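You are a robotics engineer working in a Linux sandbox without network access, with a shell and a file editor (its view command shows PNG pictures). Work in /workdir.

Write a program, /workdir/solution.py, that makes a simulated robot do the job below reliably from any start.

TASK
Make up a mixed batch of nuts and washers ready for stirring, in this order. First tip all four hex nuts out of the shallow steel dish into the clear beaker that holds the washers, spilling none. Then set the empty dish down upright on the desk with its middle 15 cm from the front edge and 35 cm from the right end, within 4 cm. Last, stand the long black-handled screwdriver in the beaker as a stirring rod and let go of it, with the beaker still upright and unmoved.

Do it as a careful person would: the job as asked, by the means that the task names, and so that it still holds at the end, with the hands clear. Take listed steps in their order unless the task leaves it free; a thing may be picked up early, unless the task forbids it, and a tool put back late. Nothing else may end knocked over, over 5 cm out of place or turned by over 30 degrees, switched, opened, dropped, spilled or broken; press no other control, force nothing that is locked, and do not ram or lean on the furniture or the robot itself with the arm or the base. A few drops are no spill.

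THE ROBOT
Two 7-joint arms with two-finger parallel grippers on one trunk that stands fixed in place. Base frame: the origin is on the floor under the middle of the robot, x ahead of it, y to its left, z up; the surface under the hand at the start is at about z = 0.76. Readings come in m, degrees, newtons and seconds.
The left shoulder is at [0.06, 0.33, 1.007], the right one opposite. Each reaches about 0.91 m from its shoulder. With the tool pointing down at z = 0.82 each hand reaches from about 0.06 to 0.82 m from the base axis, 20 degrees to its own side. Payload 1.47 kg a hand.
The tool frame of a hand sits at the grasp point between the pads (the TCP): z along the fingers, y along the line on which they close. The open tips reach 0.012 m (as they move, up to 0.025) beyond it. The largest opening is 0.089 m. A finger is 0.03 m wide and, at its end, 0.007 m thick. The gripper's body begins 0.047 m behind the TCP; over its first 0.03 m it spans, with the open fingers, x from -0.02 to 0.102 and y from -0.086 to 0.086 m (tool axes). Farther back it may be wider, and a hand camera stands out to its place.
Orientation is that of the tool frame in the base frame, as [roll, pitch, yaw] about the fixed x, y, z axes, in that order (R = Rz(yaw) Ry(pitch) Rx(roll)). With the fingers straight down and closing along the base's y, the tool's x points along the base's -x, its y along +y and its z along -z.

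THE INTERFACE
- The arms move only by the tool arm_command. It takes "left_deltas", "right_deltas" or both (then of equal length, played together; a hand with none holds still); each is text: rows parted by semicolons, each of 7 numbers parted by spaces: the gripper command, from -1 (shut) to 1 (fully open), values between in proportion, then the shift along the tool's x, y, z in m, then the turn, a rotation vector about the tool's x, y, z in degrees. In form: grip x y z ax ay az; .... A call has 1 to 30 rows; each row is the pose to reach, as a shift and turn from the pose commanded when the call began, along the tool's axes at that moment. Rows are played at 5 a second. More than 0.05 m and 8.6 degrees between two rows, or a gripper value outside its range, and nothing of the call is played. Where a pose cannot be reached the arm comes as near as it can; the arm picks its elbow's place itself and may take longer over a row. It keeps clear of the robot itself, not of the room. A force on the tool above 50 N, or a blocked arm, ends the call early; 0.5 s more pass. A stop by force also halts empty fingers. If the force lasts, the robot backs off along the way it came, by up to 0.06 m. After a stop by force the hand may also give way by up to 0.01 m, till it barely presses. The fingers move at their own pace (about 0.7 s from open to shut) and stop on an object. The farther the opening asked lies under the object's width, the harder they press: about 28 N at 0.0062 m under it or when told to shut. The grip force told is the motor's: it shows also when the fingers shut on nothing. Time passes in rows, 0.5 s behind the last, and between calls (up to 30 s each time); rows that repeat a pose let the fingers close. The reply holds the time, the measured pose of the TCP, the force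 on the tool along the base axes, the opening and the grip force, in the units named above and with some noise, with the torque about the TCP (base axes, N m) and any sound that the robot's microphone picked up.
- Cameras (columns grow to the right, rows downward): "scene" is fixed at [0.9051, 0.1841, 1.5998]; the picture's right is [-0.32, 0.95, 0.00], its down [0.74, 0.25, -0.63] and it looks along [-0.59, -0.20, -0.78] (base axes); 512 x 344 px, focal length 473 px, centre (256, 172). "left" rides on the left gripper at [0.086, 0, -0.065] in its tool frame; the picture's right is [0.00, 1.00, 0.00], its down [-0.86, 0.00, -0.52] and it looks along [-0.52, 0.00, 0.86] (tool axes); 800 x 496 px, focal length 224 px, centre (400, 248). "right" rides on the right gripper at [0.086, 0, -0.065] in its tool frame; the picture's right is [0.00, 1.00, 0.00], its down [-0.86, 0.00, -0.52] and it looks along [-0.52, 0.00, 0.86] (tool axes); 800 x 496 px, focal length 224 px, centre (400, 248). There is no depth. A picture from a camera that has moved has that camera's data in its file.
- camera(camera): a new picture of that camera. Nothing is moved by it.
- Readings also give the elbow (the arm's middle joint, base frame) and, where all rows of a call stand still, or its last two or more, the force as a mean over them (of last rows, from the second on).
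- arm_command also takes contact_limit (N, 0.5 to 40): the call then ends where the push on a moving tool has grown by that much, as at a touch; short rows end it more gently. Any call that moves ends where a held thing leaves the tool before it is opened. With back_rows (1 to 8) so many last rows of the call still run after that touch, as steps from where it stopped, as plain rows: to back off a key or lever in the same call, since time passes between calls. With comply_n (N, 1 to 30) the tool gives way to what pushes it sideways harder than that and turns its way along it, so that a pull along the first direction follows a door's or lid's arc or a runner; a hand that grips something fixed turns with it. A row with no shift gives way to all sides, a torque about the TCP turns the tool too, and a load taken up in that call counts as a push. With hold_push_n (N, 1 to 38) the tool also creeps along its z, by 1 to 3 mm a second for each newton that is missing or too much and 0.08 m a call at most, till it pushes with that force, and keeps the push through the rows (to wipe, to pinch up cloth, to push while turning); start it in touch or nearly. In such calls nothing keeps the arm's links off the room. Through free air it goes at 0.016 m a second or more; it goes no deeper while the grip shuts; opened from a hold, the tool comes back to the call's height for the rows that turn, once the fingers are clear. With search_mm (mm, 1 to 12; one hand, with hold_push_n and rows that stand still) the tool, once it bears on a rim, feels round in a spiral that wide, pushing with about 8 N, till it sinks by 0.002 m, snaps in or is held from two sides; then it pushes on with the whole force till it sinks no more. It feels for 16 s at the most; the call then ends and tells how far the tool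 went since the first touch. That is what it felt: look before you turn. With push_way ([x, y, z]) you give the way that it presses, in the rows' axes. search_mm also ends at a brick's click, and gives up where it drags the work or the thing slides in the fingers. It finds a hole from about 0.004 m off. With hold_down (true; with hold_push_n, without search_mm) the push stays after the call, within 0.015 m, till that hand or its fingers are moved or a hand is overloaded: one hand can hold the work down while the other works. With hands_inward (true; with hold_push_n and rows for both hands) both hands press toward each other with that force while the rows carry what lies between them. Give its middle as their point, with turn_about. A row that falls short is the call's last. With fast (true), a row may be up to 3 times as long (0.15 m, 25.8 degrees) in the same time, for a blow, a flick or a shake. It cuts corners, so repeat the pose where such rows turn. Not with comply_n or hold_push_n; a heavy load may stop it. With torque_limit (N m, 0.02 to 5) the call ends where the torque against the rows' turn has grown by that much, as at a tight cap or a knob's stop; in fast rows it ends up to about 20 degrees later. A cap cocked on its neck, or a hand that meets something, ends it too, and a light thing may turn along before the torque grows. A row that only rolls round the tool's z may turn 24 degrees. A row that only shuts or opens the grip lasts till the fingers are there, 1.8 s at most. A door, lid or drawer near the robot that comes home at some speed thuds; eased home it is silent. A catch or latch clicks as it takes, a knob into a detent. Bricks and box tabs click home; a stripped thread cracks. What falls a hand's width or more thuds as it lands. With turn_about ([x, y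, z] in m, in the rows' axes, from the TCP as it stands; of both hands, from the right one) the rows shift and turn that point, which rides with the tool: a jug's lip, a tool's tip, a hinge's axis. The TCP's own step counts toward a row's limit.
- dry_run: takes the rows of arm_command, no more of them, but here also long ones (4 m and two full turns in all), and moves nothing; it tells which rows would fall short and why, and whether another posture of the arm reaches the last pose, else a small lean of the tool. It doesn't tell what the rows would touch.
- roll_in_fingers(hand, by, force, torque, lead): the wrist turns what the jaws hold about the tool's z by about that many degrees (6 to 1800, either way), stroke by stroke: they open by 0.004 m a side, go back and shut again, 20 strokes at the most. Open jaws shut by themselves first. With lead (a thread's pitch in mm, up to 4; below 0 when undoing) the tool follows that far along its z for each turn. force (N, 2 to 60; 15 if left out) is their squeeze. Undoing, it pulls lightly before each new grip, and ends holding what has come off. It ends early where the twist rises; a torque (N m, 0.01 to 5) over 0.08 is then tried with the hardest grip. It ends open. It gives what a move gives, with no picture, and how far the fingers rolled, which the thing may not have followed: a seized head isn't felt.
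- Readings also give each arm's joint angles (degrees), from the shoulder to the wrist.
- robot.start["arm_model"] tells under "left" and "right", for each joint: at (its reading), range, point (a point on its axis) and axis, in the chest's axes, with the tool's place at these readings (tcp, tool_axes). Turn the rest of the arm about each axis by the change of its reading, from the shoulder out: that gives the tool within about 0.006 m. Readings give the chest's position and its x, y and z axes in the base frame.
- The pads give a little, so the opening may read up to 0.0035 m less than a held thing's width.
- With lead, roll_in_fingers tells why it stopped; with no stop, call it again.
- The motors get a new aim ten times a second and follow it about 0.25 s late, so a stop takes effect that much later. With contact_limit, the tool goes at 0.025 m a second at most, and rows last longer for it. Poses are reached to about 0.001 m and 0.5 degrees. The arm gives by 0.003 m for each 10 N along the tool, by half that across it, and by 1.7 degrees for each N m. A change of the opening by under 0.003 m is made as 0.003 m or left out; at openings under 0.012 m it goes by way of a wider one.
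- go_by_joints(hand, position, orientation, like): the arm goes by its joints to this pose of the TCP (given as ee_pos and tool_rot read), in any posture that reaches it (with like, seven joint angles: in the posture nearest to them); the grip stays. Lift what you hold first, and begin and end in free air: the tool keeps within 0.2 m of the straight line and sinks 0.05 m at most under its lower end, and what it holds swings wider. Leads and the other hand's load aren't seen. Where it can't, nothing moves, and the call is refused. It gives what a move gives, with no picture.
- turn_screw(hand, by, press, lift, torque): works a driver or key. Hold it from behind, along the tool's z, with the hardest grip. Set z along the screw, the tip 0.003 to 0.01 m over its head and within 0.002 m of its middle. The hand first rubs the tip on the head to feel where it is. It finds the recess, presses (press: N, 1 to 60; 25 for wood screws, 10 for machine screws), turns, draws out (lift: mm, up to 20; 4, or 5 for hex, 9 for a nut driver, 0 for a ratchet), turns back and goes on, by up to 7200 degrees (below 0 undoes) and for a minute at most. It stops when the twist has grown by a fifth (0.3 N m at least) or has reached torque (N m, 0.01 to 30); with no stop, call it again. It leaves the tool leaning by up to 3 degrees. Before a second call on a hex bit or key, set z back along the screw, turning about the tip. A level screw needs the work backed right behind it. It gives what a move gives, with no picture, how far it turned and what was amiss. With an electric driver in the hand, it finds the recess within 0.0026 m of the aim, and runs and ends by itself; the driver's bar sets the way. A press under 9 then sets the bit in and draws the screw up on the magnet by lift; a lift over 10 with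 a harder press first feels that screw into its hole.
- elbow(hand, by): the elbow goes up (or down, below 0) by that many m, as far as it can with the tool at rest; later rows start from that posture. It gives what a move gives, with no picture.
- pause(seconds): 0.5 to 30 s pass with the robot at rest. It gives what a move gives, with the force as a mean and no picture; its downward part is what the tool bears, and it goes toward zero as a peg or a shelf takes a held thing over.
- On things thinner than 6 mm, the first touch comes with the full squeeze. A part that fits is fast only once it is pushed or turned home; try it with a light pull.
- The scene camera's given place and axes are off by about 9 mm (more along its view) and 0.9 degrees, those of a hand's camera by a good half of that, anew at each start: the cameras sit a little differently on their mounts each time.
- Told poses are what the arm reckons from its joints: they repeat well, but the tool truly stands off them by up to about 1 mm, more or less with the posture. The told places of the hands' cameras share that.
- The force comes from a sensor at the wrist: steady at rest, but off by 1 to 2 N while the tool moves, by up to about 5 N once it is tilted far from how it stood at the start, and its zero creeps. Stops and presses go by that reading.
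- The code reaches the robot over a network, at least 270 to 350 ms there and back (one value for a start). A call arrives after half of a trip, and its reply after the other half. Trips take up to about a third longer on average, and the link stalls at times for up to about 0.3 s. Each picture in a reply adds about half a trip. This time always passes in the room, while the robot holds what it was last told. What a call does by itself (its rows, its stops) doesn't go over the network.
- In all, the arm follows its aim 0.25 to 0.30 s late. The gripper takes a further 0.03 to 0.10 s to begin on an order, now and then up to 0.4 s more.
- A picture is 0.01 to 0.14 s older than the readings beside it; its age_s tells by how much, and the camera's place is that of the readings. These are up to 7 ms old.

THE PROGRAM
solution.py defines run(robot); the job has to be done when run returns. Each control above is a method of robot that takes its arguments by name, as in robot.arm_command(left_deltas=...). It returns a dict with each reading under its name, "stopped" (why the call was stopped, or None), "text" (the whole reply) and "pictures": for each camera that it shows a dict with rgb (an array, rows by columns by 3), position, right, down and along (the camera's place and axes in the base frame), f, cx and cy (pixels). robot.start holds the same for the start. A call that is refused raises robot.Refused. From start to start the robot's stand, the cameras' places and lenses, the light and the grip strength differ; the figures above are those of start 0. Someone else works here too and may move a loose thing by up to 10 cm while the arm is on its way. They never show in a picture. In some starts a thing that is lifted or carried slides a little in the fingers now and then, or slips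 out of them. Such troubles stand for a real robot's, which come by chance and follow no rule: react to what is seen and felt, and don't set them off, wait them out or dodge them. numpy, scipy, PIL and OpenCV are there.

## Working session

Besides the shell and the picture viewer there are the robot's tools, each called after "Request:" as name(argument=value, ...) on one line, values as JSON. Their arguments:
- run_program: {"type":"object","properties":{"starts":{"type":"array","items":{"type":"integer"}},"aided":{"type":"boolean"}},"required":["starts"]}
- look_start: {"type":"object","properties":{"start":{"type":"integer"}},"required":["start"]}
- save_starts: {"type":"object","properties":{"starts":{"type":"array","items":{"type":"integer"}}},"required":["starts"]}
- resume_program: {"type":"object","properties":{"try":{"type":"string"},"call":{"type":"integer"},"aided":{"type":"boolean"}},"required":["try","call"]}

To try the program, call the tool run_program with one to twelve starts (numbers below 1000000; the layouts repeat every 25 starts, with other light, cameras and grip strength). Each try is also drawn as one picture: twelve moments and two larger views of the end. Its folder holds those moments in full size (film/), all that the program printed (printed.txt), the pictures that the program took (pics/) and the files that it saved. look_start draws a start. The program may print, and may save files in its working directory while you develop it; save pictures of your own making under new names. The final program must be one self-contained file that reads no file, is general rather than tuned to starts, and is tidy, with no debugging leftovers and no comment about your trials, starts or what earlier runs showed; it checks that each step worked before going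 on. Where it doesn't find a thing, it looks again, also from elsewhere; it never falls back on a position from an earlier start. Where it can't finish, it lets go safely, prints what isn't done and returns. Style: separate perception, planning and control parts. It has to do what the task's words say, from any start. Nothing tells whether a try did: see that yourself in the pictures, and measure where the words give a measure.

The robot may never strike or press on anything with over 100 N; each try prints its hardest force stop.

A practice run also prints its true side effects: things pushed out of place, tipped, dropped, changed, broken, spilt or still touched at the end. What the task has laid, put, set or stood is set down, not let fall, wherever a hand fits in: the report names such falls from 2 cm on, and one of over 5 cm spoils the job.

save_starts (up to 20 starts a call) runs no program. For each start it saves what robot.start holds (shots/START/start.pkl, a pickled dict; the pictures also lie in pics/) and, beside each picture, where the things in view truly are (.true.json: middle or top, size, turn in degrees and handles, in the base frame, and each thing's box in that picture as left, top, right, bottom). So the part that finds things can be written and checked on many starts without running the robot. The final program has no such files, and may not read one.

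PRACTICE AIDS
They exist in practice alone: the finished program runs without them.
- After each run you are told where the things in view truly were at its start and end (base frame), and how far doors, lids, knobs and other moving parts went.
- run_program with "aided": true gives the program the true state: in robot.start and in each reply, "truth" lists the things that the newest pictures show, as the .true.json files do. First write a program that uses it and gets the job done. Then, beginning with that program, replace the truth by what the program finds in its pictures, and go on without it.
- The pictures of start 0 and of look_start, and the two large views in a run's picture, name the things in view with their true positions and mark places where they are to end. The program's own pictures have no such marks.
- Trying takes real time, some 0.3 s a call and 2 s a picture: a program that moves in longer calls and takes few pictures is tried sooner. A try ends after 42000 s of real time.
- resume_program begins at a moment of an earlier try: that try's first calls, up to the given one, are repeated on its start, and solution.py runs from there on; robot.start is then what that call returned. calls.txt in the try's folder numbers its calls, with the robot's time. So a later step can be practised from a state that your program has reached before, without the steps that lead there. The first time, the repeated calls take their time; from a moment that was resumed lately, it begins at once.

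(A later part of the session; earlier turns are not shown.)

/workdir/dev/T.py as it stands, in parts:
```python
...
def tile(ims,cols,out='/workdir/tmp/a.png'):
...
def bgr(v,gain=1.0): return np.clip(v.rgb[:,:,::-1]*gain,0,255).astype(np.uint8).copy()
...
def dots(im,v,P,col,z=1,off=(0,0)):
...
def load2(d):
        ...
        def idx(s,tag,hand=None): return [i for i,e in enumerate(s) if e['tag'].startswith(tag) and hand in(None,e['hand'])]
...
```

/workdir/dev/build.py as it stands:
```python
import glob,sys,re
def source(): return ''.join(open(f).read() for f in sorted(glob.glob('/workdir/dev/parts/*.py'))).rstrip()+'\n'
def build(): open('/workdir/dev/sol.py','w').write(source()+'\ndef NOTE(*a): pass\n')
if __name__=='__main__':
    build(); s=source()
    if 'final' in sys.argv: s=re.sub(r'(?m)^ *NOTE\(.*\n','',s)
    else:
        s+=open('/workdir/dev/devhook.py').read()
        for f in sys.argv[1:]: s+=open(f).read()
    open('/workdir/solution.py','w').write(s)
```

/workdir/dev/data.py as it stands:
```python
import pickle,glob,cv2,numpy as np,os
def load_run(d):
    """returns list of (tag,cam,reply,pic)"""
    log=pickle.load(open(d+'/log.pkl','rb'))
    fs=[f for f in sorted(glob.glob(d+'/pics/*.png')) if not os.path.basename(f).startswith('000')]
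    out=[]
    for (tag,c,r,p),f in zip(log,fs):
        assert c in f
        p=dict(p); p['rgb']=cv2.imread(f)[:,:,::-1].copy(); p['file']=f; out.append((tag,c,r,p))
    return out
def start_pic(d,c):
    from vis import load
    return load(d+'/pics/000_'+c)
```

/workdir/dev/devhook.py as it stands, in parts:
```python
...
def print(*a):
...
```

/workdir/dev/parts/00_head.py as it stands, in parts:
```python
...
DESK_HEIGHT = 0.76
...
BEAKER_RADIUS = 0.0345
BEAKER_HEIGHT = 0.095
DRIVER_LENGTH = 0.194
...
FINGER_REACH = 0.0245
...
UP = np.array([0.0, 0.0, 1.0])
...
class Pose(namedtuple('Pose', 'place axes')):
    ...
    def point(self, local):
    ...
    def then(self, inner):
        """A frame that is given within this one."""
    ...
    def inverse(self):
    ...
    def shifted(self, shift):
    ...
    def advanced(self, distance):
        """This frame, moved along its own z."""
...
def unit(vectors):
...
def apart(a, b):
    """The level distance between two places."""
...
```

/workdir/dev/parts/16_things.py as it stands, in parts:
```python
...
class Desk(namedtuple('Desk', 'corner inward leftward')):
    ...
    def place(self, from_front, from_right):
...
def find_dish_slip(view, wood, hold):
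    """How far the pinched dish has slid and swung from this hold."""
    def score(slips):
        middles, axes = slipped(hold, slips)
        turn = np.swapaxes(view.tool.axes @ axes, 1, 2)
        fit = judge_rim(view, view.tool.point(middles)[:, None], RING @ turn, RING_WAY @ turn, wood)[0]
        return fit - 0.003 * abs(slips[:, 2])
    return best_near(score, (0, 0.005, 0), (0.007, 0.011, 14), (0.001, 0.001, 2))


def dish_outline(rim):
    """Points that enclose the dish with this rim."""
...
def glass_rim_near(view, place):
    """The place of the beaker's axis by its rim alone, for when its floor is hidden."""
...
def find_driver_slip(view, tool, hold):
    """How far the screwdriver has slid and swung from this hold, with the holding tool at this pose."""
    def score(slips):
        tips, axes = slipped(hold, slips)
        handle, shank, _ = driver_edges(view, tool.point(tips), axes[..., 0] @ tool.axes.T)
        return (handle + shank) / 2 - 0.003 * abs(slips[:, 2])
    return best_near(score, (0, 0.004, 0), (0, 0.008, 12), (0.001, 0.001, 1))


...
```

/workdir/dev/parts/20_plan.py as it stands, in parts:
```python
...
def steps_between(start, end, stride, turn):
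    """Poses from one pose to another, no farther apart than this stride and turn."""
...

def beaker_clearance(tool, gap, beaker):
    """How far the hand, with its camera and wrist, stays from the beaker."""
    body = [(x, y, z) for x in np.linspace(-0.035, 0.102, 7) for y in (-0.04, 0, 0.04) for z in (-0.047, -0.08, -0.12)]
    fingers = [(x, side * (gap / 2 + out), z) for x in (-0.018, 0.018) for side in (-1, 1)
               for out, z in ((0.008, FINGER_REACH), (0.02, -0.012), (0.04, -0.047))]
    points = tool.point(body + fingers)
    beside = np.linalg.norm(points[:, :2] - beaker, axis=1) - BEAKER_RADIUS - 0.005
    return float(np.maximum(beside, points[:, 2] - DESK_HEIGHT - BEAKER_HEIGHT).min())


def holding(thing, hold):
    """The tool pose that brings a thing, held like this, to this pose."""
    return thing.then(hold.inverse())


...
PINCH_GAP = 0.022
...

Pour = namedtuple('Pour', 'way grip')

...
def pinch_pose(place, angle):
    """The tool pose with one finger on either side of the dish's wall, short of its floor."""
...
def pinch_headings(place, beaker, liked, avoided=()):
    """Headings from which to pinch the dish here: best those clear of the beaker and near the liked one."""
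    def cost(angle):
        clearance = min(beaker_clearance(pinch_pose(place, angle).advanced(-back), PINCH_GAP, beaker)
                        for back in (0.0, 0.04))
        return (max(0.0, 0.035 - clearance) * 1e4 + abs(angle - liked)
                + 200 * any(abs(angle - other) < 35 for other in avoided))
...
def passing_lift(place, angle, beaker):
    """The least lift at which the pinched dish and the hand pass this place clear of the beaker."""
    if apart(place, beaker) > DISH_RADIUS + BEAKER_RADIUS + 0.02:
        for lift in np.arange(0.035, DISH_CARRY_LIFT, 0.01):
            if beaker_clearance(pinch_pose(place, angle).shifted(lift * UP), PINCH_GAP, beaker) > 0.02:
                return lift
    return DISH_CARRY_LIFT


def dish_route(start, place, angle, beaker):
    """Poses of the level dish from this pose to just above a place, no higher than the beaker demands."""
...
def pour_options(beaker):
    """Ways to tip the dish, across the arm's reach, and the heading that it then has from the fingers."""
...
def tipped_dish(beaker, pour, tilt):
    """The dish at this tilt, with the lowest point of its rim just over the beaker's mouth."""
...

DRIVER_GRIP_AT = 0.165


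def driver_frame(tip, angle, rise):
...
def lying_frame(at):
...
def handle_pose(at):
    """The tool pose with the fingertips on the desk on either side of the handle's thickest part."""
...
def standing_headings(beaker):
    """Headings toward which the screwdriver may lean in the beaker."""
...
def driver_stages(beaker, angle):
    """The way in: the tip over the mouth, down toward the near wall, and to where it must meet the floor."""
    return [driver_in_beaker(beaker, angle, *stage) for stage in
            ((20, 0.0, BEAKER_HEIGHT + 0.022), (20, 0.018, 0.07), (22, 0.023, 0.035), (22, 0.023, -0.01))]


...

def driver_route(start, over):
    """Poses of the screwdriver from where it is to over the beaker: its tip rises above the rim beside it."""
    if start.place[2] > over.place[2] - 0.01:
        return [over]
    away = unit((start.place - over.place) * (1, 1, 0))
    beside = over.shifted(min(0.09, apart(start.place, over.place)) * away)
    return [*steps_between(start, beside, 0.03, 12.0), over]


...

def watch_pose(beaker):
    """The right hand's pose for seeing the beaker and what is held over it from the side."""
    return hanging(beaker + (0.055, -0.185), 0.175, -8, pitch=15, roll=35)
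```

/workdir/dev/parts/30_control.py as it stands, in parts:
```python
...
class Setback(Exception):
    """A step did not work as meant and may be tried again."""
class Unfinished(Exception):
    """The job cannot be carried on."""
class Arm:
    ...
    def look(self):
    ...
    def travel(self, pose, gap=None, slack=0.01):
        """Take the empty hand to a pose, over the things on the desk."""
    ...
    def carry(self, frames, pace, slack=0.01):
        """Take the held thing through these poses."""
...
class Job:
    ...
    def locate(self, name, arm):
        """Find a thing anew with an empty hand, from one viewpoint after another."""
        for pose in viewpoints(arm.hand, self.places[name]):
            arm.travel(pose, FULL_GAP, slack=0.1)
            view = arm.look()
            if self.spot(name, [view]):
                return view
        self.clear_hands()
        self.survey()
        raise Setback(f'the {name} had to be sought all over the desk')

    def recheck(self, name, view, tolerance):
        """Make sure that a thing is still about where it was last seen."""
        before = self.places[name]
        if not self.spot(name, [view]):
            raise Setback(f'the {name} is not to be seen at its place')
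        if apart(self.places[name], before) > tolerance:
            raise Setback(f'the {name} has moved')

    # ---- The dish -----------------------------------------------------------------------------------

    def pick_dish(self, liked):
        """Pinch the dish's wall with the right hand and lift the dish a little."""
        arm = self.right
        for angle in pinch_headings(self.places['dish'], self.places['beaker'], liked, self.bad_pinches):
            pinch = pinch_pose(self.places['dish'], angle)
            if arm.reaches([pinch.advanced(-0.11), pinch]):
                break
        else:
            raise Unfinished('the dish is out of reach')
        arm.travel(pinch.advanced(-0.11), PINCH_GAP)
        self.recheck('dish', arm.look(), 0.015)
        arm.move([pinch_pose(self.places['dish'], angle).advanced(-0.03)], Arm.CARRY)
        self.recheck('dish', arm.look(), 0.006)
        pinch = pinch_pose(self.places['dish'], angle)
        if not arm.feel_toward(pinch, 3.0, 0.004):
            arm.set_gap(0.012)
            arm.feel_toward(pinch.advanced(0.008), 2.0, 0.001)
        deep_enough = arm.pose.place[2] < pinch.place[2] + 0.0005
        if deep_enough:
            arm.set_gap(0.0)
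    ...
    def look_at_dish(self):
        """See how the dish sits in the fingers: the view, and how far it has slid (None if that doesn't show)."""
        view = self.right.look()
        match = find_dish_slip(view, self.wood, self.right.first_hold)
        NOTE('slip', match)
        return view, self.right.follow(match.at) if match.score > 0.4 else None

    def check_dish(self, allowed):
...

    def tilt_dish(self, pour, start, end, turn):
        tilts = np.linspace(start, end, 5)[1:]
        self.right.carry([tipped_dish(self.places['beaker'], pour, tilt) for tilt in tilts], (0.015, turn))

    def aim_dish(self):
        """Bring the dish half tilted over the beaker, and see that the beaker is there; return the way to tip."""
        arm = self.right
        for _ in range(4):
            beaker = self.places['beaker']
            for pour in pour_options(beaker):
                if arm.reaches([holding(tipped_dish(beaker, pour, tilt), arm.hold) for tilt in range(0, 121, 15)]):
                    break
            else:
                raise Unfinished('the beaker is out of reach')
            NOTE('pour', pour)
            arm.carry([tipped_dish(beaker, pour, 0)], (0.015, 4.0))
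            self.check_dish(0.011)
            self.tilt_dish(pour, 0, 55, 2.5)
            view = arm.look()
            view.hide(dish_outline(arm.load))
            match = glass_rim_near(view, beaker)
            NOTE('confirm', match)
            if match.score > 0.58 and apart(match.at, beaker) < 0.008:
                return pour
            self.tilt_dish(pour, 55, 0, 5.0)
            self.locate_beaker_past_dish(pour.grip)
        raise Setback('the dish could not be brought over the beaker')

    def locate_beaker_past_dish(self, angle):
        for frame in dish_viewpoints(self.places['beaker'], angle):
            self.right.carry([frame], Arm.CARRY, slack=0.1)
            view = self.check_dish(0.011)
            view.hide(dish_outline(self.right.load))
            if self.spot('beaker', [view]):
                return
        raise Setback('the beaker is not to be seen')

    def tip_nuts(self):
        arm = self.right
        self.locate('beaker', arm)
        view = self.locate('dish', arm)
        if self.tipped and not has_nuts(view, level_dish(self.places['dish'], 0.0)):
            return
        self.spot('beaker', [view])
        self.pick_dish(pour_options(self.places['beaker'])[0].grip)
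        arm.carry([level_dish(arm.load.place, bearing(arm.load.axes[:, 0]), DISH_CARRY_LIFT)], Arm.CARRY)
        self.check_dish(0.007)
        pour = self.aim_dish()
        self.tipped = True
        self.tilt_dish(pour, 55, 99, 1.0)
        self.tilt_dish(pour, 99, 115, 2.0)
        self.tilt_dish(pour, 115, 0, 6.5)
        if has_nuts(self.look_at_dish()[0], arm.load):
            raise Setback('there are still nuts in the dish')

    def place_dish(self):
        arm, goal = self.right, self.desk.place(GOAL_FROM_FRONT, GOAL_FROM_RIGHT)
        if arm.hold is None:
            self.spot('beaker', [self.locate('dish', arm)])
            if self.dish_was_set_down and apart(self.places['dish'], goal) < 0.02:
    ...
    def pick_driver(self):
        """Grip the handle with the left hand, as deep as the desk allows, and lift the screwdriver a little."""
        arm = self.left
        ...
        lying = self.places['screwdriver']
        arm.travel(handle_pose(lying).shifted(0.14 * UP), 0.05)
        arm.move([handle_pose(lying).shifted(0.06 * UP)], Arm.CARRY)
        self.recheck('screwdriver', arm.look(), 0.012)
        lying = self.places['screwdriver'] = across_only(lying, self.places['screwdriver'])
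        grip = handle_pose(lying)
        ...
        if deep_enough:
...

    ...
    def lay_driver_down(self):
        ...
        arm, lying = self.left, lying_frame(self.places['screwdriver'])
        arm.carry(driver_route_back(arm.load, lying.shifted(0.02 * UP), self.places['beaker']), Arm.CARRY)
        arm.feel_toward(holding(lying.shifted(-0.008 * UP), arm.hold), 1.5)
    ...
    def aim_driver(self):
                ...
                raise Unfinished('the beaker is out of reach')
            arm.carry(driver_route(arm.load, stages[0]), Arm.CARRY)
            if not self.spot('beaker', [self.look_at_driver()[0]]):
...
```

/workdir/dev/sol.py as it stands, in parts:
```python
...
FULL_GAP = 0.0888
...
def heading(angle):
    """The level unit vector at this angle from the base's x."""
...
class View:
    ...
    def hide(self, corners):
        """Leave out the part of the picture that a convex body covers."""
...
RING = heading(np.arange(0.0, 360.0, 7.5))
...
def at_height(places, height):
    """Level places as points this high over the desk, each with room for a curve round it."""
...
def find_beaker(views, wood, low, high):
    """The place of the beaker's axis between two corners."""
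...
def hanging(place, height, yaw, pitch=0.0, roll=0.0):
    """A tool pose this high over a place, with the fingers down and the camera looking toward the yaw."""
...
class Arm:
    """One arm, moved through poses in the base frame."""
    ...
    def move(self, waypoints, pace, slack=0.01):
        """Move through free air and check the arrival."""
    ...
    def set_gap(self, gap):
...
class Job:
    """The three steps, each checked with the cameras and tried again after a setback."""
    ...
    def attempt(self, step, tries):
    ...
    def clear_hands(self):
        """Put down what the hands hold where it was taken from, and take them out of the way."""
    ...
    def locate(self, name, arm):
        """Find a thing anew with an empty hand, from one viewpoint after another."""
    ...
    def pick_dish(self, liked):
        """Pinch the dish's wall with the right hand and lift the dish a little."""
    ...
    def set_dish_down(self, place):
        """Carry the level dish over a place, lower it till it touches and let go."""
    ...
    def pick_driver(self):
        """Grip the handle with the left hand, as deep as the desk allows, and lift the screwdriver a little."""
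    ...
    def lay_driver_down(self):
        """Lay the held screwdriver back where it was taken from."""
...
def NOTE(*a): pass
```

```bash
cd /workdir/dev && cat > ed.py <<'E'
T='/workdir/dev/parts/16_things.py'; P='/workdir/dev/parts/20_plan.py'; C='/workdir/dev/parts/30_control.py'; H='/workdir/dev/parts/00_head.py'; F='/workdir/dev/parts/14_fit.py'
def sub(f,a,b):
    s=open(f).read(); assert s.count(a)==1,(f,a,s.count(a)); open(f,'w').write(s.replace(a,b))
def span(f,a,b,new):
    s=open(f).read(); i=s.index(a); j=s.index(b,i); open(f,'w').write(s[:i]+new+s[j:])
E
python3 - <<'E'
from ed import *
sub(T,"(0, 0.005, 0), (0.007, 0.011, 14), (0.001, 0.001, 2))","(0, 0.006, 0), (0.009, 0.012, 18), (0.001, 0.001, 2))")
sub(T,"(0, 0.004, 0), (0, 0.008, 12), (0.001, 0.001, 1))","(0, 0.004, 6), (0, 0.008, 15), (0.001, 0.001, 1))")
sub(P,"""Pour = namedtuple""","""HALF_TILT = np.linspace(0, 55, 23)
FULL_TILT = np.r_[56:78:2, 78:99, 99:116:2]
TILT_BACK = np.linspace(115, 0, 19)

Pour = namedtuple""")
span(P,"def beaker_clearance(","def holding(",'''def off_beaker(points, beaker):
    """How far the nearest of these points stays from the beaker."""
    beside = np.linalg.norm(points[:, :2] - beaker, axis=1) - BEAKER_RADIUS
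    return float(np.maximum(beside, points[:, 2] - DESK_HEIGHT - BEAKER_HEIGHT).min())


def hand_points(tool, gap):
    """Points on the outside of the hand, with its camera and wrist."""
    body = [(x, y, z) for x in np.linspace(-0.035, 0.102, 7) for y in (-0.045, 0, 0.045) for z in (-0.047, -0.08, -0.12)]
    fingers = [(x, side * (gap / 2 + out), z) for x in (-0.02, 0.02) for side in (-1, 1)
               for out, z in ((0.01, FINGER_REACH), (0.022, -0.012), (0.042, -0.047))]
    return tool.point(body + fingers)


''')
sub(P,"""        clearance = min(beaker_clearance(pinch_pose(place, angle).advanced(-back), PINCH_GAP, beaker)
                        for back in (0.0, 0.04))
        return (max(0.0, 0.035 - clearance)""","""        clearance = min(off_beaker(hand_points(pinch_pose(place, angle).advanced(-back), PINCH_GAP), beaker)
                        for back in (0.0, 0.04))
        return (max(0.0, 0.036 - clearance)""")
sub(P,"if beaker_clearance(pinch_pose(place, angle).shifted(lift * UP), PINCH_GAP, beaker) > 0.02:","if off_beaker(hand_points(pinch_pose(place, angle).shifted(lift * UP), PINCH_GAP), beaker) > 0.02:")
span(P,"def driver_route(","def watch_pose(",'''def above_rim(frame):
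    """The screwdriver raised till its tip is higher than the beaker."""
    return frame.shifted(max(0.0, DESK_HEIGHT + TIP_OVER_RIM - frame.place[2]) * UP)


def driver_route(start, over, hold, beaker):
    """Poses of the screwdriver from this one to over the beaker: rising on the way, or first where room is short."""
    beside = over.shifted(min(0.09, apart(start.place, beaker)) * unit((start.place - over.place) * (1, 1, 0)))
    rising = steps_between(start, beside, 0.03, 12.0)
    spine = np.outer(np.linspace(0, DRIVER_LENGTH, 14), (1, 0, 0))
    room = min(off_beaker(np.vstack([frame.point(spine), hand_points(holding(frame, hold), 0.026)]), beaker)
               for frame in rising)
    return [*rising, over] if room > 0.03 else [above_rim(start), over]


def driver_route_back(start, low):
    """Poses of the screwdriver from this one to a low one over the desk."""
    return [low] if apart(start.place, low.place) < 0.02 else [above_rim(start), above_rim(low), low]


''')
sub(P,"DRIVER_GRIP_AT = 0.165\n","DRIVER_GRIP_AT = 0.165\nTIP_OVER_RIM = BEAKER_HEIGHT + 0.022\n")
sub(P,"((20, 0.0, BEAKER_HEIGHT + 0.022),","((20, 0.0, TIP_OVER_RIM),")
sub(C,"driver_route(arm.load, stages[0])","driver_route(arm.load, stages[0], arm.hold, beaker)")
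sub(C,"lying.shifted(0.02 * UP), self.places['beaker'])","lying.shifted(0.02 * UP))")
sub(C,"match.at) if match.score > 0.4 else None","match.at) if match.score > 0.32 else None")
span(C,"    def tilt_dish(","    def aim_dish(",'''    def tilt_dish(self, pour, tilts):
        self.right.carry([tipped_dish(self.places['beaker'], pour, tilt) for tilt in tilts], (0.02, 7.5))

''')
span(C,"            self.check_dish(0.011)\n            self.tilt_dish(pour, 0","            self.locate_beaker_past_dish",'''            self.check_dish(0.007)
            self.tilt_dish(pour, HALF_TILT[1:])
            view, slid = self.look_at_dish()
            view.hide(dish_outline(arm.load))
            match = glass_rim_near(view, beaker)
            NOTE('confirm', match)
            loose = slid is not None and slid > 0.009
            if not loose and match.score > 0.58 and apart(match.at, beaker) < 0.008:
                return pour
            self.tilt_dish(pour, HALF_TILT[::-2])
            if loose:
                raise Setback('the dish has slid in the fingers')
''')
sub(C,"view = self.check_dish(0.011)","view = self.check_dish(0.009)")
sub(C,"""        self.tilt_dish(pour, 55, 99, 1.0)
        self.tilt_dish(pour, 99, 115, 2.0)
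        self.tilt_dish(pour, 115, 0, 6.5)
""","""        self.tilt_dish(pour, FULL_TILT)
        self.tilt_dish(pour, TILT_BACK)
""")
sub(C,"""        arm.travel(handle_pose(lying).shifted(0.14 * UP), 0.05)
""","""        room = off_beaker(hand_points(handle_pose(lying), 0.05), self.places['beaker'])
        if room < -0.01:
            raise Unfinished('the screwdriver lies too close to the beaker')
        arm.travel(handle_pose(lying).shifted(0.14 * UP), 0.05 if room > 0.008 else 0.036)
""")
E
cat > t_r.py <<'E'
from T import *
b=np.array([.57,.03]); p=pour_options(b)[0]; s=tipped_dish(b,p,0)
print([round(f.place[2],3) for f in dish_route(s,np.array([.52,-.2]),-10,b)])
print(pinch_headings(np.array([.59,-.13]),b,p.grip)[:3],pinch_headings(np.array([.54,-.13]),b-(.05,0),pour_options(b-(.05,0))[0].grip)[:3])
at=np.array([.567,.184,17.]); f=lying_frame(at); hold=handle_pose(at).inverse().then(f)
print(off_beaker(hand_points(handle_pose(at),0.05),b))
r=driver_route(f.shifted(.025*UP),driver_stages(b,standing_headings(b)[0])[0],hold,b); print(len(r)); print(FULL_TILT,len(FULL_TILT),HALF_TILT[::-2])
E
python3 t_r.py; cat > rep.py <<'E'
import sys,re,glob
for d in sorted(glob.glob('/workdir/runs/%s_*'%sys.argv[1])):
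    o=[];z=0
    for l in open(d+'/log.txt'):
        t=l.split()[0]; n=[float(x) for x in re.findall(r'-?\d+\.\d*',l)][1:]
        if ' pinch ' in l: z=n[4]; o.append('P%.0f'%float(t))
        elif ' sdslip' in l: o.append('S%.0f/%.0f(%.2f)'%(n[1]*1e3,n[2],n[3]))
        elif ' slip' in l: o.append('%.0f'%((n[1]-z)*1e3)+('/%.0f°'%n[2] if abs(n[2])>5 else '')+('?' if n[3]<.38 else ''))
        elif 'HEARD' in l: o.append('STOP@%s z=%s'%(t,l.split()[-1]))
        elif 'PRINT' in l and 'lost' not in l: o.append('<%s>'%l.split('PRINT')[1].strip()[:60])
        elif ' touch' in l: o.append('T%.0f'%(n[0]*1e3))
        elif ' down' in l: o.append('D')
        elif ' end ' in l: o.append('E%.2f/%.2f'%(n[2],n[-1]))
    print(d.split('start')[-1],*o)
E
```

```text
[np.float64(0.902), np.float64(0.902), np.float64(0.902), np.float64(0.902), np.float64(0.902), np.float64(0.902), np.float64(0.902), np.float64(0.902), np.float64(0.902), np.float64(0.902), np.float64(0.814), np.float64(0.814), np.float64(0.814), np.float64(0.814), np.float64(0.814), np.float64(0.814), np.float64(0.814), np.float64(0.794)]
[np.float64(20.0), np.float64(30.0), np.float64(10.0)] [np.float64(20.0), np.float64(30.0), np.float64(10.0)]
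0.056932223152497394
7
[ 56  58  60  62  64  66  68  70  72  74  76  78  79  80  81  82  83  84  85  86  87  88  89  90  91  92  93  94  95  96  97  98  99 101 103 105 107 109 111 113 115] 41 [55. 50. 45. 40. 35. 30. 25. 20. 15. 10.  5.  0.]
```

```bash
cd /workdir/dev && cat > t_pb.py <<'E'
from T import *
for d in sorted(glob.glob('/workdir/runs/010_*')):
    L=load2(d); o=[]
    for i in (L.idx('pick_dish')[0],L.idx('pick_driver')[0]):
        e=L[i]; b=e['places']['beaker']; m=find_beaker([L.view(i)],e['wood'],b-.14,b+.14)
        o.append('%s %.2f'%(None if m.at is None else m.at-b,m.score))
    print(d[-3:],*o,sep=' | ')
E
python3 t_pb.py
cat > inj_move.py <<'E'


# ---- injection: the robot itself shifts things, then the job goes on with stale places ----
WHICH = None
_jobrun = Job.run
def _shift_things(job):
    seed = int(abs(job.robot.start['left_ee_pos'][0] * 1e4 + job.robot.start['right_ee_pos'][2] * 1e6 + job.robot.start['pictures']['left']['rgb'].sum() % 1000))
    rng = np.random.default_rng(seed)
    which = WHICH or rng.choice(['dish', 'beaker', 'screwdriver'])
    old = {k: v.copy() for k, v in job.places.items()}
    front = job.desk.corner[0]; goal = job.desk.place(.15, .35)
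    def spine(at): return lying_frame(at).point(np.outer(np.linspace(0, .194, 12), (1, 0, 0)))
    while True:
        p = {k: v.copy() for k, v in old.items()}
        p[which][:2] += rng.uniform(.06, .1) * heading(rng.uniform(0, 360))[:2]
        if which == 'screwdriver': p[which][2] += rng.uniform(-35, 35)
        s = spine(p['screwdriver'])
        if (front + .07 < p[which][0] < front + .235 and s[:, 0].min() > front + .01 and apart(p['dish'], p['beaker']) > .11 and apart(goal, p['beaker']) > .13
                and off_beaker(s, p['beaker']) > .03 and off_beaker(hand_points(handle_pose(p['screwdriver']), .05), p['beaker']) > 0.0): break
    print('shift', which, (p[which] - old[which]).round(3))
    if which == 'dish':
        job.locate('dish', job.right); job.pick_dish(-10.0); job.set_dish_down(p['dish'])
    elif which == 'screwdriver':
        job.right.travel(watch_pose(job.places['beaker']), slack=0.1)
        job.pick_driver(); job.left.carry([lying_frame(p[which]).shifted(.025 * UP)], Arm.CARRY); job.places[which] = p[which]; job.lay_driver_down()
    else:
        a = job.left; job.locate('beaker', a); b = job.places['beaker']
        a.travel(hanging(b, .13, 90), FULL_GAP); a.move([hanging(b, .08, 90)], Arm.GENTLE); a.set_gap(0.066); a.set_gap(0.064)
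        a.move([hanging(b, .088, 90), hanging(p['beaker'], .088, 90), hanging(p['beaker'], .0795, 90)], Arm.GENTLE); a.set_gap(FULL_GAP)
        a.move([hanging(p['beaker'], .15, 90)], Arm.GENTLE)
    job.clear_hands()
    job.places = old
    return which, old[which]
def _jobrun2(self):
    self.attempt(self.survey, 2)
    which, stale = self.attempt(lambda: _shift_things(self), 3)
    state = dict(live=True)
    spot = self.spot
    def spot2(name, views, corners=None):
        if state['live'] and name == which and _ins.stack()[1].function in ('locate', 'tip_nuts'):
            if which != 'beaker' or _ins.stack()[1].function == 'tip_nuts': state['live'] = False
            return True
        return spot(name, views, corners)
    self.spot = spot2
    for step in (self.tip_nuts, self.place_dish, self.stand_driver):
        self.attempt(step, 7); self.not_done.pop(0)
Job.run = _jobrun2
E
```

```text
100 | [0.003 0.003] 0.32 | [0.003 0.004] 0.28
101 | [0.156 0.022] 0.22 | [-0.002 -0.001] 0.74
102 | [0.001 0.   ] 0.64 | [-0.002  0.002] 0.58
103 | [-0.004 -0.002] 0.28 | [0.002 0.012] 0.76
104 | [-0.001 -0.001] 0.23 | [-0.004 -0.   ] 0.69
105 | [ 0. -0.] 0.44 | [-0.004 -0.001] 0.70
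106 | [0.138 0.025] 0.20 | [-0.003 -0.001] 0.62
107 | [ 0. -0.] 0.26 | [-0.001 -0.007] 0.76
108 | [0.003 0.003] 0.45 | [-0.005 -0.008] 0.64
109 | [-0.004  0.   ] 0.31 | [0.001 0.009] 0.78
110 | [-0.001 -0.   ] 0.45 | [0.001 0.006] 0.64
111 | [-0.004 -0.001] 0.31 | [0.001 0.009] 0.70
```

```bash
cd /workdir/dev && python3 - <<'E'
from ed import *
sub(C,"""    # ---- The dish ----""",'''    def heed_beaker(self, view):
        """Before a hand goes down near the beaker, make sure that its view does not show the beaker elsewhere."""
        before = self.places['beaker']
        if self.spot('beaker', [view]) and apart(self.places['beaker'], before) > 0.025:
            raise Setback('the beaker has moved')
        self.places['beaker'] = before

    # ---- The dish ----''')
sub(C,"""        self.recheck('dish', arm.look(), 0.015)
""","""        view = arm.look()
        self.recheck('dish', view, 0.015)
        self.heed_beaker(view)
""")
sub(C,"""        arm.move([handle_pose(lying).shifted(0.06 * UP)], Arm.CARRY)
        self.recheck('screwdriver', arm.look(), 0.012)
""","""        view = arm.look()
        self.recheck('screwdriver', view, 0.02)
        self.heed_beaker(view)
        arm.move([handle_pose(lying).shifted(0.06 * UP)], Arm.CARRY)
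        self.places['screwdriver'] = lying
        self.recheck('screwdriver', arm.look(), 0.012)
""")
E
sed -n '/def pick_driver/,/def look_at_driver/p' parts/30_control.py
```

```text
    def pick_driver(self):
        """Grip the handle with the left hand, as deep as the desk allows, and lift the screwdriver a little."""
        arm = self.left
        self.locate('screwdriver', arm)
        lying = self.places['screwdriver']
        room = off_beaker(hand_points(handle_pose(lying), 0.05), self.places['beaker'])
        if room < -0.01:
            raise Unfinished('the screwdriver lies too close to the beaker')
        arm.travel(handle_pose(lying).shifted(0.14 * UP), 0.05 if room > 0.008 else 0.036)
        view = arm.look()
        self.recheck('screwdriver', view, 0.02)
        self.heed_beaker(view)
        arm.move([handle_pose(lying).shifted(0.06 * UP)], Arm.CARRY)
        self.places['screwdriver'] = lying
        self.recheck('screwdriver', arm.look(), 0.012)
        lying = self.places['screwdriver'] = across_only(lying, self.places['screwdriver'])
        grip = handle_pose(lying)
        if not arm.feel_toward(grip.shifted(0.004 * UP), 3.0, 0.004):
            arm.set_gap(0.034)
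            arm.feel_toward(grip.shifted(-0.003 * UP), 1.5, 0.001)
        deep_enough = arm.pose.place[2] < grip.place[2] + 0.005
        if deep_enough:
            arm.set_gap(0.0)
        NOTE('grip', arm.pose.place[2] - grip.place[2], arm.gap)
        if not (deep_enough and 0.019 < arm.gap < 0.031):
            self.leave_lying_driver()
            raise Setback('the fingers did not get a proper hold of the screwdriver')
        arm.take(arm.pose.inverse().then(lying_frame(lying)))
        arm.move([arm.pose.shifted(0.025 * UP)], Arm.GENTLE)
        if self.look_at_driver()[1] > 0.0035:
            raise Setback('the screwdriver has slid in the fingers')

    def look_at_driver(self):
```

```bash
cd /workdir/dev && python3 - <<'E'
from ed import *
span(C,"        view = arm.look()\n        self.recheck('screwdriver', view, 0.02)","        lying = self.places['screwdriver'] = across","""        arm.move([handle_pose(lying).shifted(0.06 * UP)], Arm.CARRY)
        view = arm.look()
        self.recheck('screwdriver', view, 0.012)
        self.heed_beaker(view)
""")
E
python3 build.py inj_move.py && python3 -c "import ast;ast.parse(open('/workdir/solution.py').read())"
```

```text
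(no output)
```

Request:
run_program(starts=[25,26,27,28,29,30,31,32], aided=true)

```text
start 25: the program ran to its end; ended at 262 s after 123 calls; force stops 0; side effects: beaker was pushed out of place; picture: runs/011_start25/film.png
truly, at the start (base frame, m): fuse dish middle [0.54, -0.13, 0.77], turned -90.0 degrees; lab beaker middle [0.52, 0.032, 0.807], turned -90.0 degrees; nut middle [0.527, -0.117, 0.768], turned -90.0 degrees; nut middle [0.527, -0.143, 0.768], turned -90.0 degrees; nut middle [0.553, -0.117, 0.768], turned -90.0 degrees; nut middle [0.553, -0.143, 0.768], turned -90.0 degrees; desk front top [0.45, 0.25, 0.76], turned -90.0 degrees; flat screwdriver middle [0.472, 0.17, 0.769], turned -71.0 degrees
truly, at the end (base frame, m): fuse dish middle [0.471, -0.199, 0.77], turned -106.0 degrees; lab beaker middle [0.452, 0.061, 0.807], turned -90.0 degrees; nut middle [0.452, 0.044, 0.772], turned 176.0 degrees; nut middle [0.461, 0.079, 0.773], turned 121.0 degrees; nut middle [0.47, 0.048, 0.774], turned 26.0 degrees; nut middle [0.448, 0.077, 0.771], turned 115.0 degrees; desk front top [0.45, 0.25, 0.76], turned -90.0 degrees; flat screwdriver middle [0.472, 0.058, 0.852], turned -60.0 degrees; tester switch middle [0.692, 0.319, 0.814], turned to -10.0 degrees (shut -10.0, open 10.0); fuse holder cap middle [0.692, 0.278, 0.821], turned -90.0 degrees; shop rag middle [0.658, -0.321, 0.771], its own corners [[0.685, -0.317, 0.761], [0.753, -0.374, 0.761], [0.65, -0.367, 0.771], [0.59, -0.3, 0.761]], 52% lying open; test probe middle [0.614, 0.512, 0.768], turned 108.0 degrees; test probe middle [0.64, 0.503, 0.768], turned 104.0 degrees; fuel gauge tester middle [0.721, 0.33, 0.795], turned -90.0 degrees; marker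 pen middle [0.68, -0.47, 0.769], turned -10.0 degrees; washer middle [0.441, 0.075, 0.765], turned -89.0 degrees
truly, parts that move: tester switch turns from -10 (shut) to 10 (open) degrees: -10 at the start, -10 to -10 on the way, -10 at the end; monitor power key slides from 0 (shut) to 1 (open) mm: -0 at the start, -0 to -0 on the way, -0 at the end; fuel gauge needle turns from 0 (shut) to 100 (open) degrees: -0 at the start, -0 to -0 on the way, -0 at the end; soldering iron power key slides from 0 (shut) to 1 (open) mm: -0 at the start, -0 to -0 on the way, -0 at the end
20 shift beaker [-0.068  0.028]
157 Setback: the beaker has moved.
182 Setback: the beaker has moved.

start 26: the program ran to its end; ended at 215 s after 107 calls; force stops 0; side effects: none; picture: runs/011_start26/film.png
truly, at the start (base frame, m): fuse dish middle [0.59, -0.18, 0.77], turned -90.0 degrees; lab beaker middle [0.57, -0.018, 0.807], turned -90.0 degrees; nut middle [0.577, -0.167, 0.768], turned -90.0 degrees; nut middle [0.577, -0.193, 0.768], turned -90.0 degrees; nut middle [0.603, -0.167, 0.768], turned -90.0 degrees; nut middle [0.603, -0.193, 0.768], turned -90.0 degrees; desk front top [0.5, 0.2, 0.76], turned -90.0 degrees; flat screwdriver middle [0.522, 0.12, 0.769], turned -71.0 degrees
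truly, at the end (base frame, m): fuse dish middle [0.516, -0.247, 0.77], turned -99.0 degrees; lab beaker middle [0.57, -0.019, 0.807], turned -90.0 degrees; nut middle [0.548, -0.019, 0.769], turned 16.0 degrees; nut middle [0.589, -0.029, 0.77], turned -76.0 degrees; nut middle [0.576, -0.035, 0.772], turned -76.0 degrees; nut middle [0.59, -0.036, 0.781], turned -118.0 degrees; desk front top [0.5, 0.2, 0.76], turned -90.0 degrees; flat screwdriver middle [0.591, -0.017, 0.857], turned -65.0 degrees; test probe middle [0.664, 0.462, 0.768], turned 108.0 degrees; shop rag middle [0.708, -0.371, 0.771], its own corners [[0.735, -0.367, 0.761], [0.803, -0.424, 0.761], [0.7, -0.417, 0.771], [0.64, -0.35, 0.761]], 52% lying open; tester switch middle [0.742, 0.269, 0.814], turned to -10.0 degrees (shut -10.0, open 10.0); test probe middle [0.69, 0.453, 0.768], turned 104.0 degrees; fuse holder cap middle [0.742, 0.228, 0.821], turned -90.0 degrees
truly, parts that move: tester switch turns from -10 (shut) to 10 (open) degrees: -10 at the start, -10 to -10 on the way, -10 at the end; keyboard tray slides from 0 (shut) to 280 (open) mm: 0 at the start, 0 to 0 on the way, 0 at the end; monitor power key slides from 0 (shut) to 1 (open) mm: -0 at the start, -0 to -0 on the way, -0 at the end; fuel gauge needle turns from 0 (shut) to 100 (open) degrees: -0 at the start, -0 to -0 on the way, -0 at the end; soldering iron power key slides from 0 (shut) to 1 (open) mm: -0 at the start, -0 to -0 on the way, -0 at the end
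20 shift dish [-0.063  0.052]
72 Setback: the dish has moved.

start 27: the program ran to its end; ended at 200 s after 95 calls; force stops 0; side effects: beaker was pushed out of place; picture: runs/011_start27/film.png
truly, at the start (base frame, m): fuse dish middle [0.59, -0.08, 0.77], turned -90.0 degrees; lab beaker middle [0.57, 0.082, 0.807], turned -90.0 degrees; nut middle [0.577, -0.067, 0.768], turned -90.0 degrees; nut middle [0.577, -0.093, 0.768], turned -90.0 degrees; nut middle [0.603, -0.067, 0.768], turned -90.0 degrees; nut middle [0.603, -0.093, 0.768], turned -90.0 degrees; desk front top [0.5, 0.3, 0.76], turned -90.0 degrees; flat screwdriver middle [0.522, 0.22, 0.769], turned -71.0 degrees
truly, at the end (base frame, m): fuse dish middle [0.516, -0.149, 0.77], turned -111.0 degrees; lab beaker middle [0.555, 0.153, 0.807], turned -89.0 degrees; nut middle [0.574, 0.142, 0.768], turned 146.0 degrees; nut middle [0.533, 0.154, 0.772], turned -127.0 degrees; nut middle [0.567, 0.159, 0.771], turned -12.0 degrees; nut middle [0.55, 0.154, 0.771], turned -97.0 degrees; desk front top [0.5, 0.3, 0.76], turned -90.0 degrees; flat screwdriver middle [0.571, 0.159, 0.85], turned -53.0 degrees; washer middle [0.547, 0.168, 0.765], turned -85.0 degrees; washer middle [0.569, 0.163, 0.765], turned -84.0 degrees; washer middle [0.549, 0.137, 0.765], turned -87.0 degrees; fuse holder cap middle [0.742, 0.328, 0.821], turned -90.0 degrees; tester switch middle [0.742, 0.369, 0.814], turned to -10.0 degrees (shut -10.0, open 10.0); shop rag middle [0.708, -0.271, 0.771], its own corners [[0.736, -0.266, 0.761], [0.803, -0.323, 0.761], [0.7, -0.317, 0.771], [0.64, -0.25, 0.761]], 52% lying open
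truly, parts that move: tester switch turns from -10 (shut) to 10 (open) degrees: -10 at the start, -10 to -10 on the way, -10 at the end; soldering iron power key slides from 0 (shut) to 1 (open) mm: -0 at the start, -0 to -0 on the way, -0 at the end; monitor power key slides from 0 (shut) to 1 (open) mm: -0 at the start, -0 to -0 on the way, -0 at the end; fuel gauge needle turns from 0 (shut) to 100 (open) degrees: -0 at the start, -0 to -0 on the way, -0 at the end
20 shift beaker [-0.016  0.074]

start 28: the program ran to its end; ended at 209 s after 107 calls; force stops 0; side effects: none; picture: runs/011_start28/film.png
truly, at the start (base frame, m): fuse dish middle [0.59, -0.13, 0.77], turned -90.0 degrees; lab beaker middle [0.57, 0.032, 0.807], turned -90.0 degrees; nut middle [0.577, -0.117, 0.768], turned -90.0 degrees; nut middle [0.577, -0.143, 0.768], turned -90.0 degrees; nut middle [0.603, -0.117, 0.768], turned -90.0 degrees; nut middle [0.603, -0.143, 0.768], turned -90.0 degrees; desk front top [0.5, 0.25, 0.76], turned -90.0 degrees; flat screwdriver middle [0.522, 0.17, 0.769], turned -71.0 degrees
truly, at the end (base frame, m): fuse dish middle [0.521, -0.204, 0.77], turned -91.0 degrees; lab beaker middle [0.57, 0.031, 0.807], turned -90.0 degrees; nut middle [0.569, 0.005, 0.772], turned 174.0 degrees; nut middle [0.592, 0.033, 0.77], turned -137.0 degrees; nut middle [0.576, 0.044, 0.771], turned 169.0 degrees; nut middle [0.573, 0.024, 0.769], turned -48.0 degrees; desk front top [0.5, 0.25, 0.76], turned -90.0 degrees; flat screwdriver middle [0.589, 0.034, 0.852], turned -62.0 degrees; tester switch middle [0.742, 0.319, 0.814], turned to -10.0 degrees (shut -10.0, open 10.0); fuse holder cap middle [0.742, 0.278, 0.821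], turned -90.0 degrees; shop rag middle [0.708, -0.321, 0.771], its own corners [[0.735, -0.317, 0.761], [0.803, -0.374, 0.761], [0.7, -0.367, 0.771], [0.64, -0.3, 0.761]], 52% lying open; test probe middle [0.664, 0.512, 0.768], turned 108.0 degrees
truly, parts that move: tester switch turns from -10 (shut) to 10 (open) degrees: -10 at the start, -10 to -10 on the way, -10 at the end; monitor power key slides from 0 (shut) to 1 (open) mm: -0 at the start, -0 to -0 on the way, -0 at the end; fuel gauge needle turns from 0 (shut) to 100 (open) degrees: -0 at the start, -0 to -0 on the way, -0 at the end; soldering iron power key slides from 0 (shut) to 1 (open) mm: -0 at the start, -0 to -0 on the way, -0 at the end
20 shift dish [-0.066 -0.064]
70 Setback: the dish has moved.

start 29: the program ran to its end; ended at 212 s after 107 calls; force stops 0; side effects: none; picture: runs/011_start29/film.png
truly, at the start (base frame, m): fuse dish middle [0.54, -0.13, 0.77], turned -90.0 degrees; lab beaker middle [0.52, 0.032, 0.807], turned -90.0 degrees; nut middle [0.527, -0.117, 0.768], turned -90.0 degrees; nut middle [0.527, -0.143, 0.768], turned -90.0 degrees; nut middle [0.553, -0.117, 0.768], turned -90.0 degrees; nut middle [0.553, -0.143, 0.768], turned -90.0 degrees; desk front top [0.45, 0.25, 0.76], turned -90.0 degrees; flat screwdriver middle [0.472, 0.17, 0.769], turned -71.0 degrees
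truly, at the end (base frame, m): fuse dish middle [0.464, -0.208, 0.77], turned -89.0 degrees; lab beaker middle [0.519, 0.031, 0.807], turned -90.0 degrees; nut middle [0.52, 0.03, 0.772], turned -29.0 degrees; nut middle [0.521, 0.009, 0.768], turned -170.0 degrees; nut middle [0.54, 0.028, 0.772], turned -136.0 degrees; nut middle [0.528, 0.049, 0.771], turned -147.0 degrees; desk front top [0.45, 0.25, 0.76], turned -90.0 degrees; flat screwdriver middle [0.537, 0.033, 0.852], turned -63.0 degrees; tester switch middle [0.692, 0.319, 0.814], turned to -10.0 degrees (shut -10.0, open 10.0); fuse holder cap middle [0.692, 0.278, 0.821], turned -90.0 degrees; shop rag middle [0.658, -0.321, 0.771], its own corners [[0.685, -0.317, 0.761], [0.753, -0.374, 0.761], [0.65, -0.367, 0.771], [0.59, -0.3, 0.761]], 52% lying open; test probe middle [0.614, 0.512, 0.768], turned 108.0 degrees; test probe middle [0.64, 0.503, 0.768], turned 104.0 degrees; fuel gauge tester middle [0.721, 0.33, 0.795], turned -90.0 degrees; marker pen middle [0.68, -0.47, 0.769], turned -10.0 degrees
truly, parts that move: tester switch turns from -10 (shut) to 10 (open) degrees: -10 at the start, -10 to -10 on the way, -10 at the end; monitor power key slides from 0 (shut) to 1 (open) mm: -0 at the start, -0 to -0 on the way, -0 at the end; fuel gauge needle turns from 0 (shut) to 100 (open) degrees: -0 at the start, -0 to -0 on the way, -0 at the end; soldering iron power key slides from 0 (shut) to 1 (open) mm: -0 at the start, -0 to -0 on the way, -0 at the end
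20 shift dish [-0.046 -0.046]
72 Setback: the dish has moved.

start 30: the program ran to its end; ended at 219 s after 110 calls; force stops 0; side effects: none; picture: runs/011_start30/film.png
truly, at the start (base frame, m): fuse dish middle [0.59, -0.18, 0.77], turned -90.0 degrees; lab beaker middle [0.57, -0.018, 0.807], turned -90.0 degrees; nut middle [0.577, -0.167, 0.768], turned -90.0 degrees; nut middle [0.577, -0.193, 0.768], turned -90.0 degrees; nut middle [0.603, -0.167, 0.768], turned -90.0 degrees; nut middle [0.603, -0.193, 0.768], turned -90.0 degrees; desk front top [0.5, 0.2, 0.76], turned -90.0 degrees; flat screwdriver middle [0.522, 0.12, 0.769], turned -71.0 degrees
truly, at the end (base frame, m): fuse dish middle [0.519, -0.256, 0.77], turned -125.0 degrees; lab beaker middle [0.57, -0.018, 0.807], turned -90.0 degrees; nut middle [0.563, -0.013, 0.771], turned 149.0 degrees; nut middle [0.572, -0.042, 0.772], turned 153.0 degrees; nut middle [0.592, -0.029, 0.772], turned -106.0 degrees; nut middle [0.58, -0.03, 0.772], turned -99.0 degrees; desk front top [0.5, 0.2, 0.76], turned -90.0 degrees; flat screwdriver middle [0.589, -0.017, 0.852], turned -64.0 degrees; test probe middle [0.664, 0.462, 0.768], turned 108.0 degrees; shop rag middle [0.708, -0.371, 0.771], its own corners [[0.735, -0.367, 0.761], [0.803, -0.424, 0.761], [0.7, -0.417, 0.771], [0.64, -0.35, 0.761]], 52% lying open; tester switch middle [0.742, 0.269, 0.814], turned to -10.0 degrees (shut -10.0, open 10.0); test probe middle [0.69, 0.453, 0.768], turned 104.0 degrees; fuse holder cap middle [0.742, 0.228, 0.821], turned -90.0 degrees
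truly, parts that move: tester switch turns from -10 (shut) to 10 (open) degrees: -10 at the start, -10 to -10 on the way, -10 at the end; monitor power key slides from 0 (shut) to 1 (open) mm: -0 at the start, -0 to -0 on the way, -0 at the end; fuel gauge needle turns from 0 (shut) to 100 (open) degrees: -0 at the start, -0 to -0 on the way, -0 at the end; soldering iron power key slides from 0 (shut) to 1 (open) mm: -0 at the start, -0 to -0 on the way, -0 at the end
19 shift screwdriver [ 0.034 -0.06   1.006]
143 Setback: the screwdriver is not to be seen at its place.
218 Not as asked: a nut seems to lie on the desk.

start 31: the program ran to its end; ended at 221 s after 108 calls; force stops 0; side effects: none; picture: runs/011_start31/film.png
truly, at the start (base frame, m): fuse dish middle [0.59, -0.08, 0.77], turned -90.0 degrees; lab beaker middle [0.57, 0.082, 0.807], turned -90.0 degrees; nut middle [0.577, -0.067, 0.768], turned -90.0 degrees; nut middle [0.577, -0.093, 0.768], turned -90.0 degrees; nut middle [0.603, -0.067, 0.768], turned -90.0 degrees; nut middle [0.603, -0.093, 0.768], turned -90.0 degrees; desk front top [0.5, 0.3, 0.76], turned -90.0 degrees; flat screwdriver middle [0.522, 0.22, 0.769], turned -71.0 degrees
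truly, at the end (base frame, m): fuse dish middle [0.516, -0.151, 0.77], turned -120.0 degrees; lab beaker middle [0.571, 0.082, 0.807], turned -90.0 degrees; nut middle [0.572, 0.099, 0.769], turned -75.0 degrees; nut middle [0.561, 0.078, 0.771], turned -178.0 degrees; nut middle [0.589, 0.092, 0.771], turned 6.0 degrees; nut middle [0.584, 0.067, 0.772], turned -49.0 degrees; desk front top [0.5, 0.3, 0.76], turned -90.0 degrees; flat screwdriver middle [0.587, 0.086, 0.851], turned -58.0 degrees; fuse holder cap middle [0.742, 0.328, 0.821], turned -90.0 degrees; tester switch middle [0.742, 0.369, 0.814], turned to -10.0 degrees (shut -10.0, open 10.0); shop rag middle [0.708, -0.271, 0.771], its own corners [[0.736, -0.266, 0.761], [0.803, -0.323, 0.761], [0.7, -0.317, 0.771], [0.64, -0.25, 0.761]], 52% lying open
truly, parts that move: tester switch turns from -10 (shut) to 10 (open) degrees: -10 at the start, -10 to -10 on the way, -10 at the end; monitor power key slides from 0 (shut) to 1 (open) mm: -0 at the start, -0 to -0 on the way, -0 at the end; soldering iron power key slides from 0 (shut) to 1 (open) mm: -0 at the start, -0 to -0 on the way, -0 at the end
19 shift screwdriver [ -0.024   0.078 -28.429]
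147 Setback: the screwdriver has moved.

start 32: the program ran to its end; ended at 193 s after 96 calls; force stops 0; side effects: washer was pushed out of place; beaker was pushed out of place; picture: runs/011_start32/film.png
truly, at the start (base frame, m): fuse dish middle [0.59, -0.13, 0.77], turned -90.0 degrees; lab beaker middle [0.57, 0.032, 0.807], turned -90.0 degrees; nut middle [0.577, -0.117, 0.768], turned -90.0 degrees; nut middle [0.577, -0.143, 0.768], turned -90.0 degrees; nut middle [0.603, -0.117, 0.768], turned -90.0 degrees; nut middle [0.603, -0.143, 0.768], turned -90.0 degrees; desk front top [0.5, 0.25, 0.76], turned -90.0 degrees; flat screwdriver middle [0.522, 0.17, 0.769], turned -71.0 degrees
truly, at the end (base frame, m): fuse dish middle [0.518, -0.196, 0.77], turned -149.0 degrees; lab beaker middle [0.534, -0.028, 0.807], turned -91.0 degrees; nut middle [0.537, -0.051, 0.769], turned -154.0 degrees; nut middle [0.509, -0.024, 0.773], turned -102.0 degrees; nut middle [0.521, -0.042, 0.773], turned 155.0 degrees; nut middle [0.522, -0.012, 0.771], turned -150.0 degrees; desk front top [0.5, 0.25, 0.76], turned -90.0 degrees; flat screwdriver middle [0.552, -0.03, 0.85], turned -69.0 degrees; tester switch middle [0.742, 0.319, 0.814], turned to -10.0 degrees (shut -10.0, open 10.0); fuse holder cap middle [0.742, 0.278, 0.821], turned -90.0 degrees; shop rag middle [0.708, -0.321, 0.771], its own corners [[0.735, -0.317, 0.761], [0.803, -0.374, 0.761], [0.7, -0.367, 0.771], [0.64, -0.3, 0.761]], 52% lying open; test probe middle [0.664, 0.512, 0.768], turned 108.0 degrees
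truly, parts that move: tester switch turns from -10 (shut) to 10 (open) degrees: -10 at the start, -10 to -10 on the way, -10 at the end; monitor power key slides from 0 (shut) to 1 (open) mm: -0 at the start, -0 to -0 on the way, -0 at the end; fuel gauge needle turns from 0 (shut) to 100 (open) degrees: -0 at the start, -0 to -0 on the way, -0 at the end; soldering iron power key slides from 0 (shut) to 1 (open) mm: -0 at the start, -0 to -0 on the way, -0 at the end
19 shift beaker [-0.037 -0.058]
59 Setback: the beaker has moved.
```

```bash
cd /workdir/dev && python3 rep.py 011 | cut -c1-260; grep -E 'spot beaker|confirm|look .* (left|right) (pick_driver|aim_dish|locate_b)' ../runs/011_start25/log.txt | sed -n 4,40p | cut -c1-80 | tr '\n' ';'; cat > t_25.py <<'E'
from T import *
L=load2('/workdir/runs/011_start25'); ims=[]
for i in L.idx('pick_driver')[:2]:
    v=L.view(i); e=L[i]; b=e['places']['beaker']; m=find_beaker([v],e['wood'],b-.14,b+.14); print(b,m)
    im=bgr(v,1.2)
    for at,c in ((b,(0,255,0)),(m.at,(0,0,255))):
        dots(im,v,at_height(at[None],BEAKER_HEIGHT)[0]+BEAKER_RADIUS*RING,c); dots(im,v,at_height(at[None],0)[0]+BEAKER_RADIUS*RING,c)
    ims.append(im)
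tile(ims[:1],1)
E
python3 t_25.py
```

```text
25 <shift beaker [-0.068  0.028]> P72 1 1 3 3 2 2 4? 2 1 D <Setback: the beaker has moved.> <Setback: the beaker has moved.> S-0/-2(0.35) S-1/0(0.48) S-1/0(0.36) T26 E0.56/0.54
26 <shift dish [-0.063  0.052]> P40 2 5 D <Setback: the dish has moved.> P100 2 2 3 4 6 6 D S-0/0(0.61) S2/-0(0.48) S1/1(0.32) T16 E0.62/0.55
27 <shift beaker [-0.016  0.074]> P70 2 2 2 4 2 4 5 3 3 D S-0/1(0.51) S1/5(0.61) S0/5(0.37) T4 E0.64/0.56
28 <shift dish [-0.066 -0.064]> P39 2 2 D <Setback: the dish has moved.> P96 2 2 5 5 4 4 D S0/1(0.58) S-2/2(0.49) S-1/2(0.35) T2 E0.53/0.54
29 <shift dish [-0.046 -0.046]> P41 3 2 D <Setback: the dish has moved.> P101 1 2 2 5 3 1 D S-1/0(0.63) S-0/0(0.57) S-0/1(0.38) T4 E0.56/0.52
30 <shift screwdriver [ 0.034 -0.06   1.006]> S-2/2(0.60) P81 2 2 3 2 3 19 D <Setback: the screwdriver is not to be seen at its place.> S-3/3(0.45) S-2/1(0.56) S-2/2(0.31) T5 E0.52/0.56 <Not as asked: a nut seems to lie on the desk.>
31 <shift screwdriver [ -0.024   0.078 -28.429]> S-1/2(0.58) P82 2 1 2 3 2 2 D <Setback: the screwdriver has moved.> S-3/2(0.55) S-1/1(0.53) S-1/2(0.35) T4 E0.56/0.58
32 <shift beaker [-0.037 -0.058]> <Setback: the beaker has moved.> P83 2 3 3 6 3 4 D S0/2(0.57) S-0/1(0.49) S0/2(0.36) T4 E0.53/0.56
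 89.0 confirm [0.5317 0.0362] 0.11; 95.6 spot beaker [0.4553 0.0586] 0.80;106.5 confirm [0.4538 0.0636] 0.87;142.7 spot beaker [0.454  0.0605] 0.75;157.0 look 23 left pick_driver/stand_driver;157.0 spot beaker [0.5169 0.1839] 0.44;170.3 spot beaker [0.4558 0.0619] 0.65;182.9 look 27 left pick_driver/stand_driver;182.9 spot beaker [0.5181 0.1846] 0.42;195.9 spot beaker [0.3978 0.0257] 0.11;199.7 spot beaker [0.4481 0.0559] 0.18;203.8 spot beaker [0.4552 0.0606] 0.50;217.3 look 33 left pick_driver/stand_driver;217.3 spot beaker [0.5186 0.1902] 0.39;228.7 spot beaker [0.4526 0.0565] 0.69;235.7 spot beaker [0.4527 0.0579] 0.65;[0.454 0.061] Match(at=array([0.517, 0.184]), score=0.43681494143307076)
[0.456 0.062] Match(at=array([0.518, 0.185]), score=0.42194418512789506)
```

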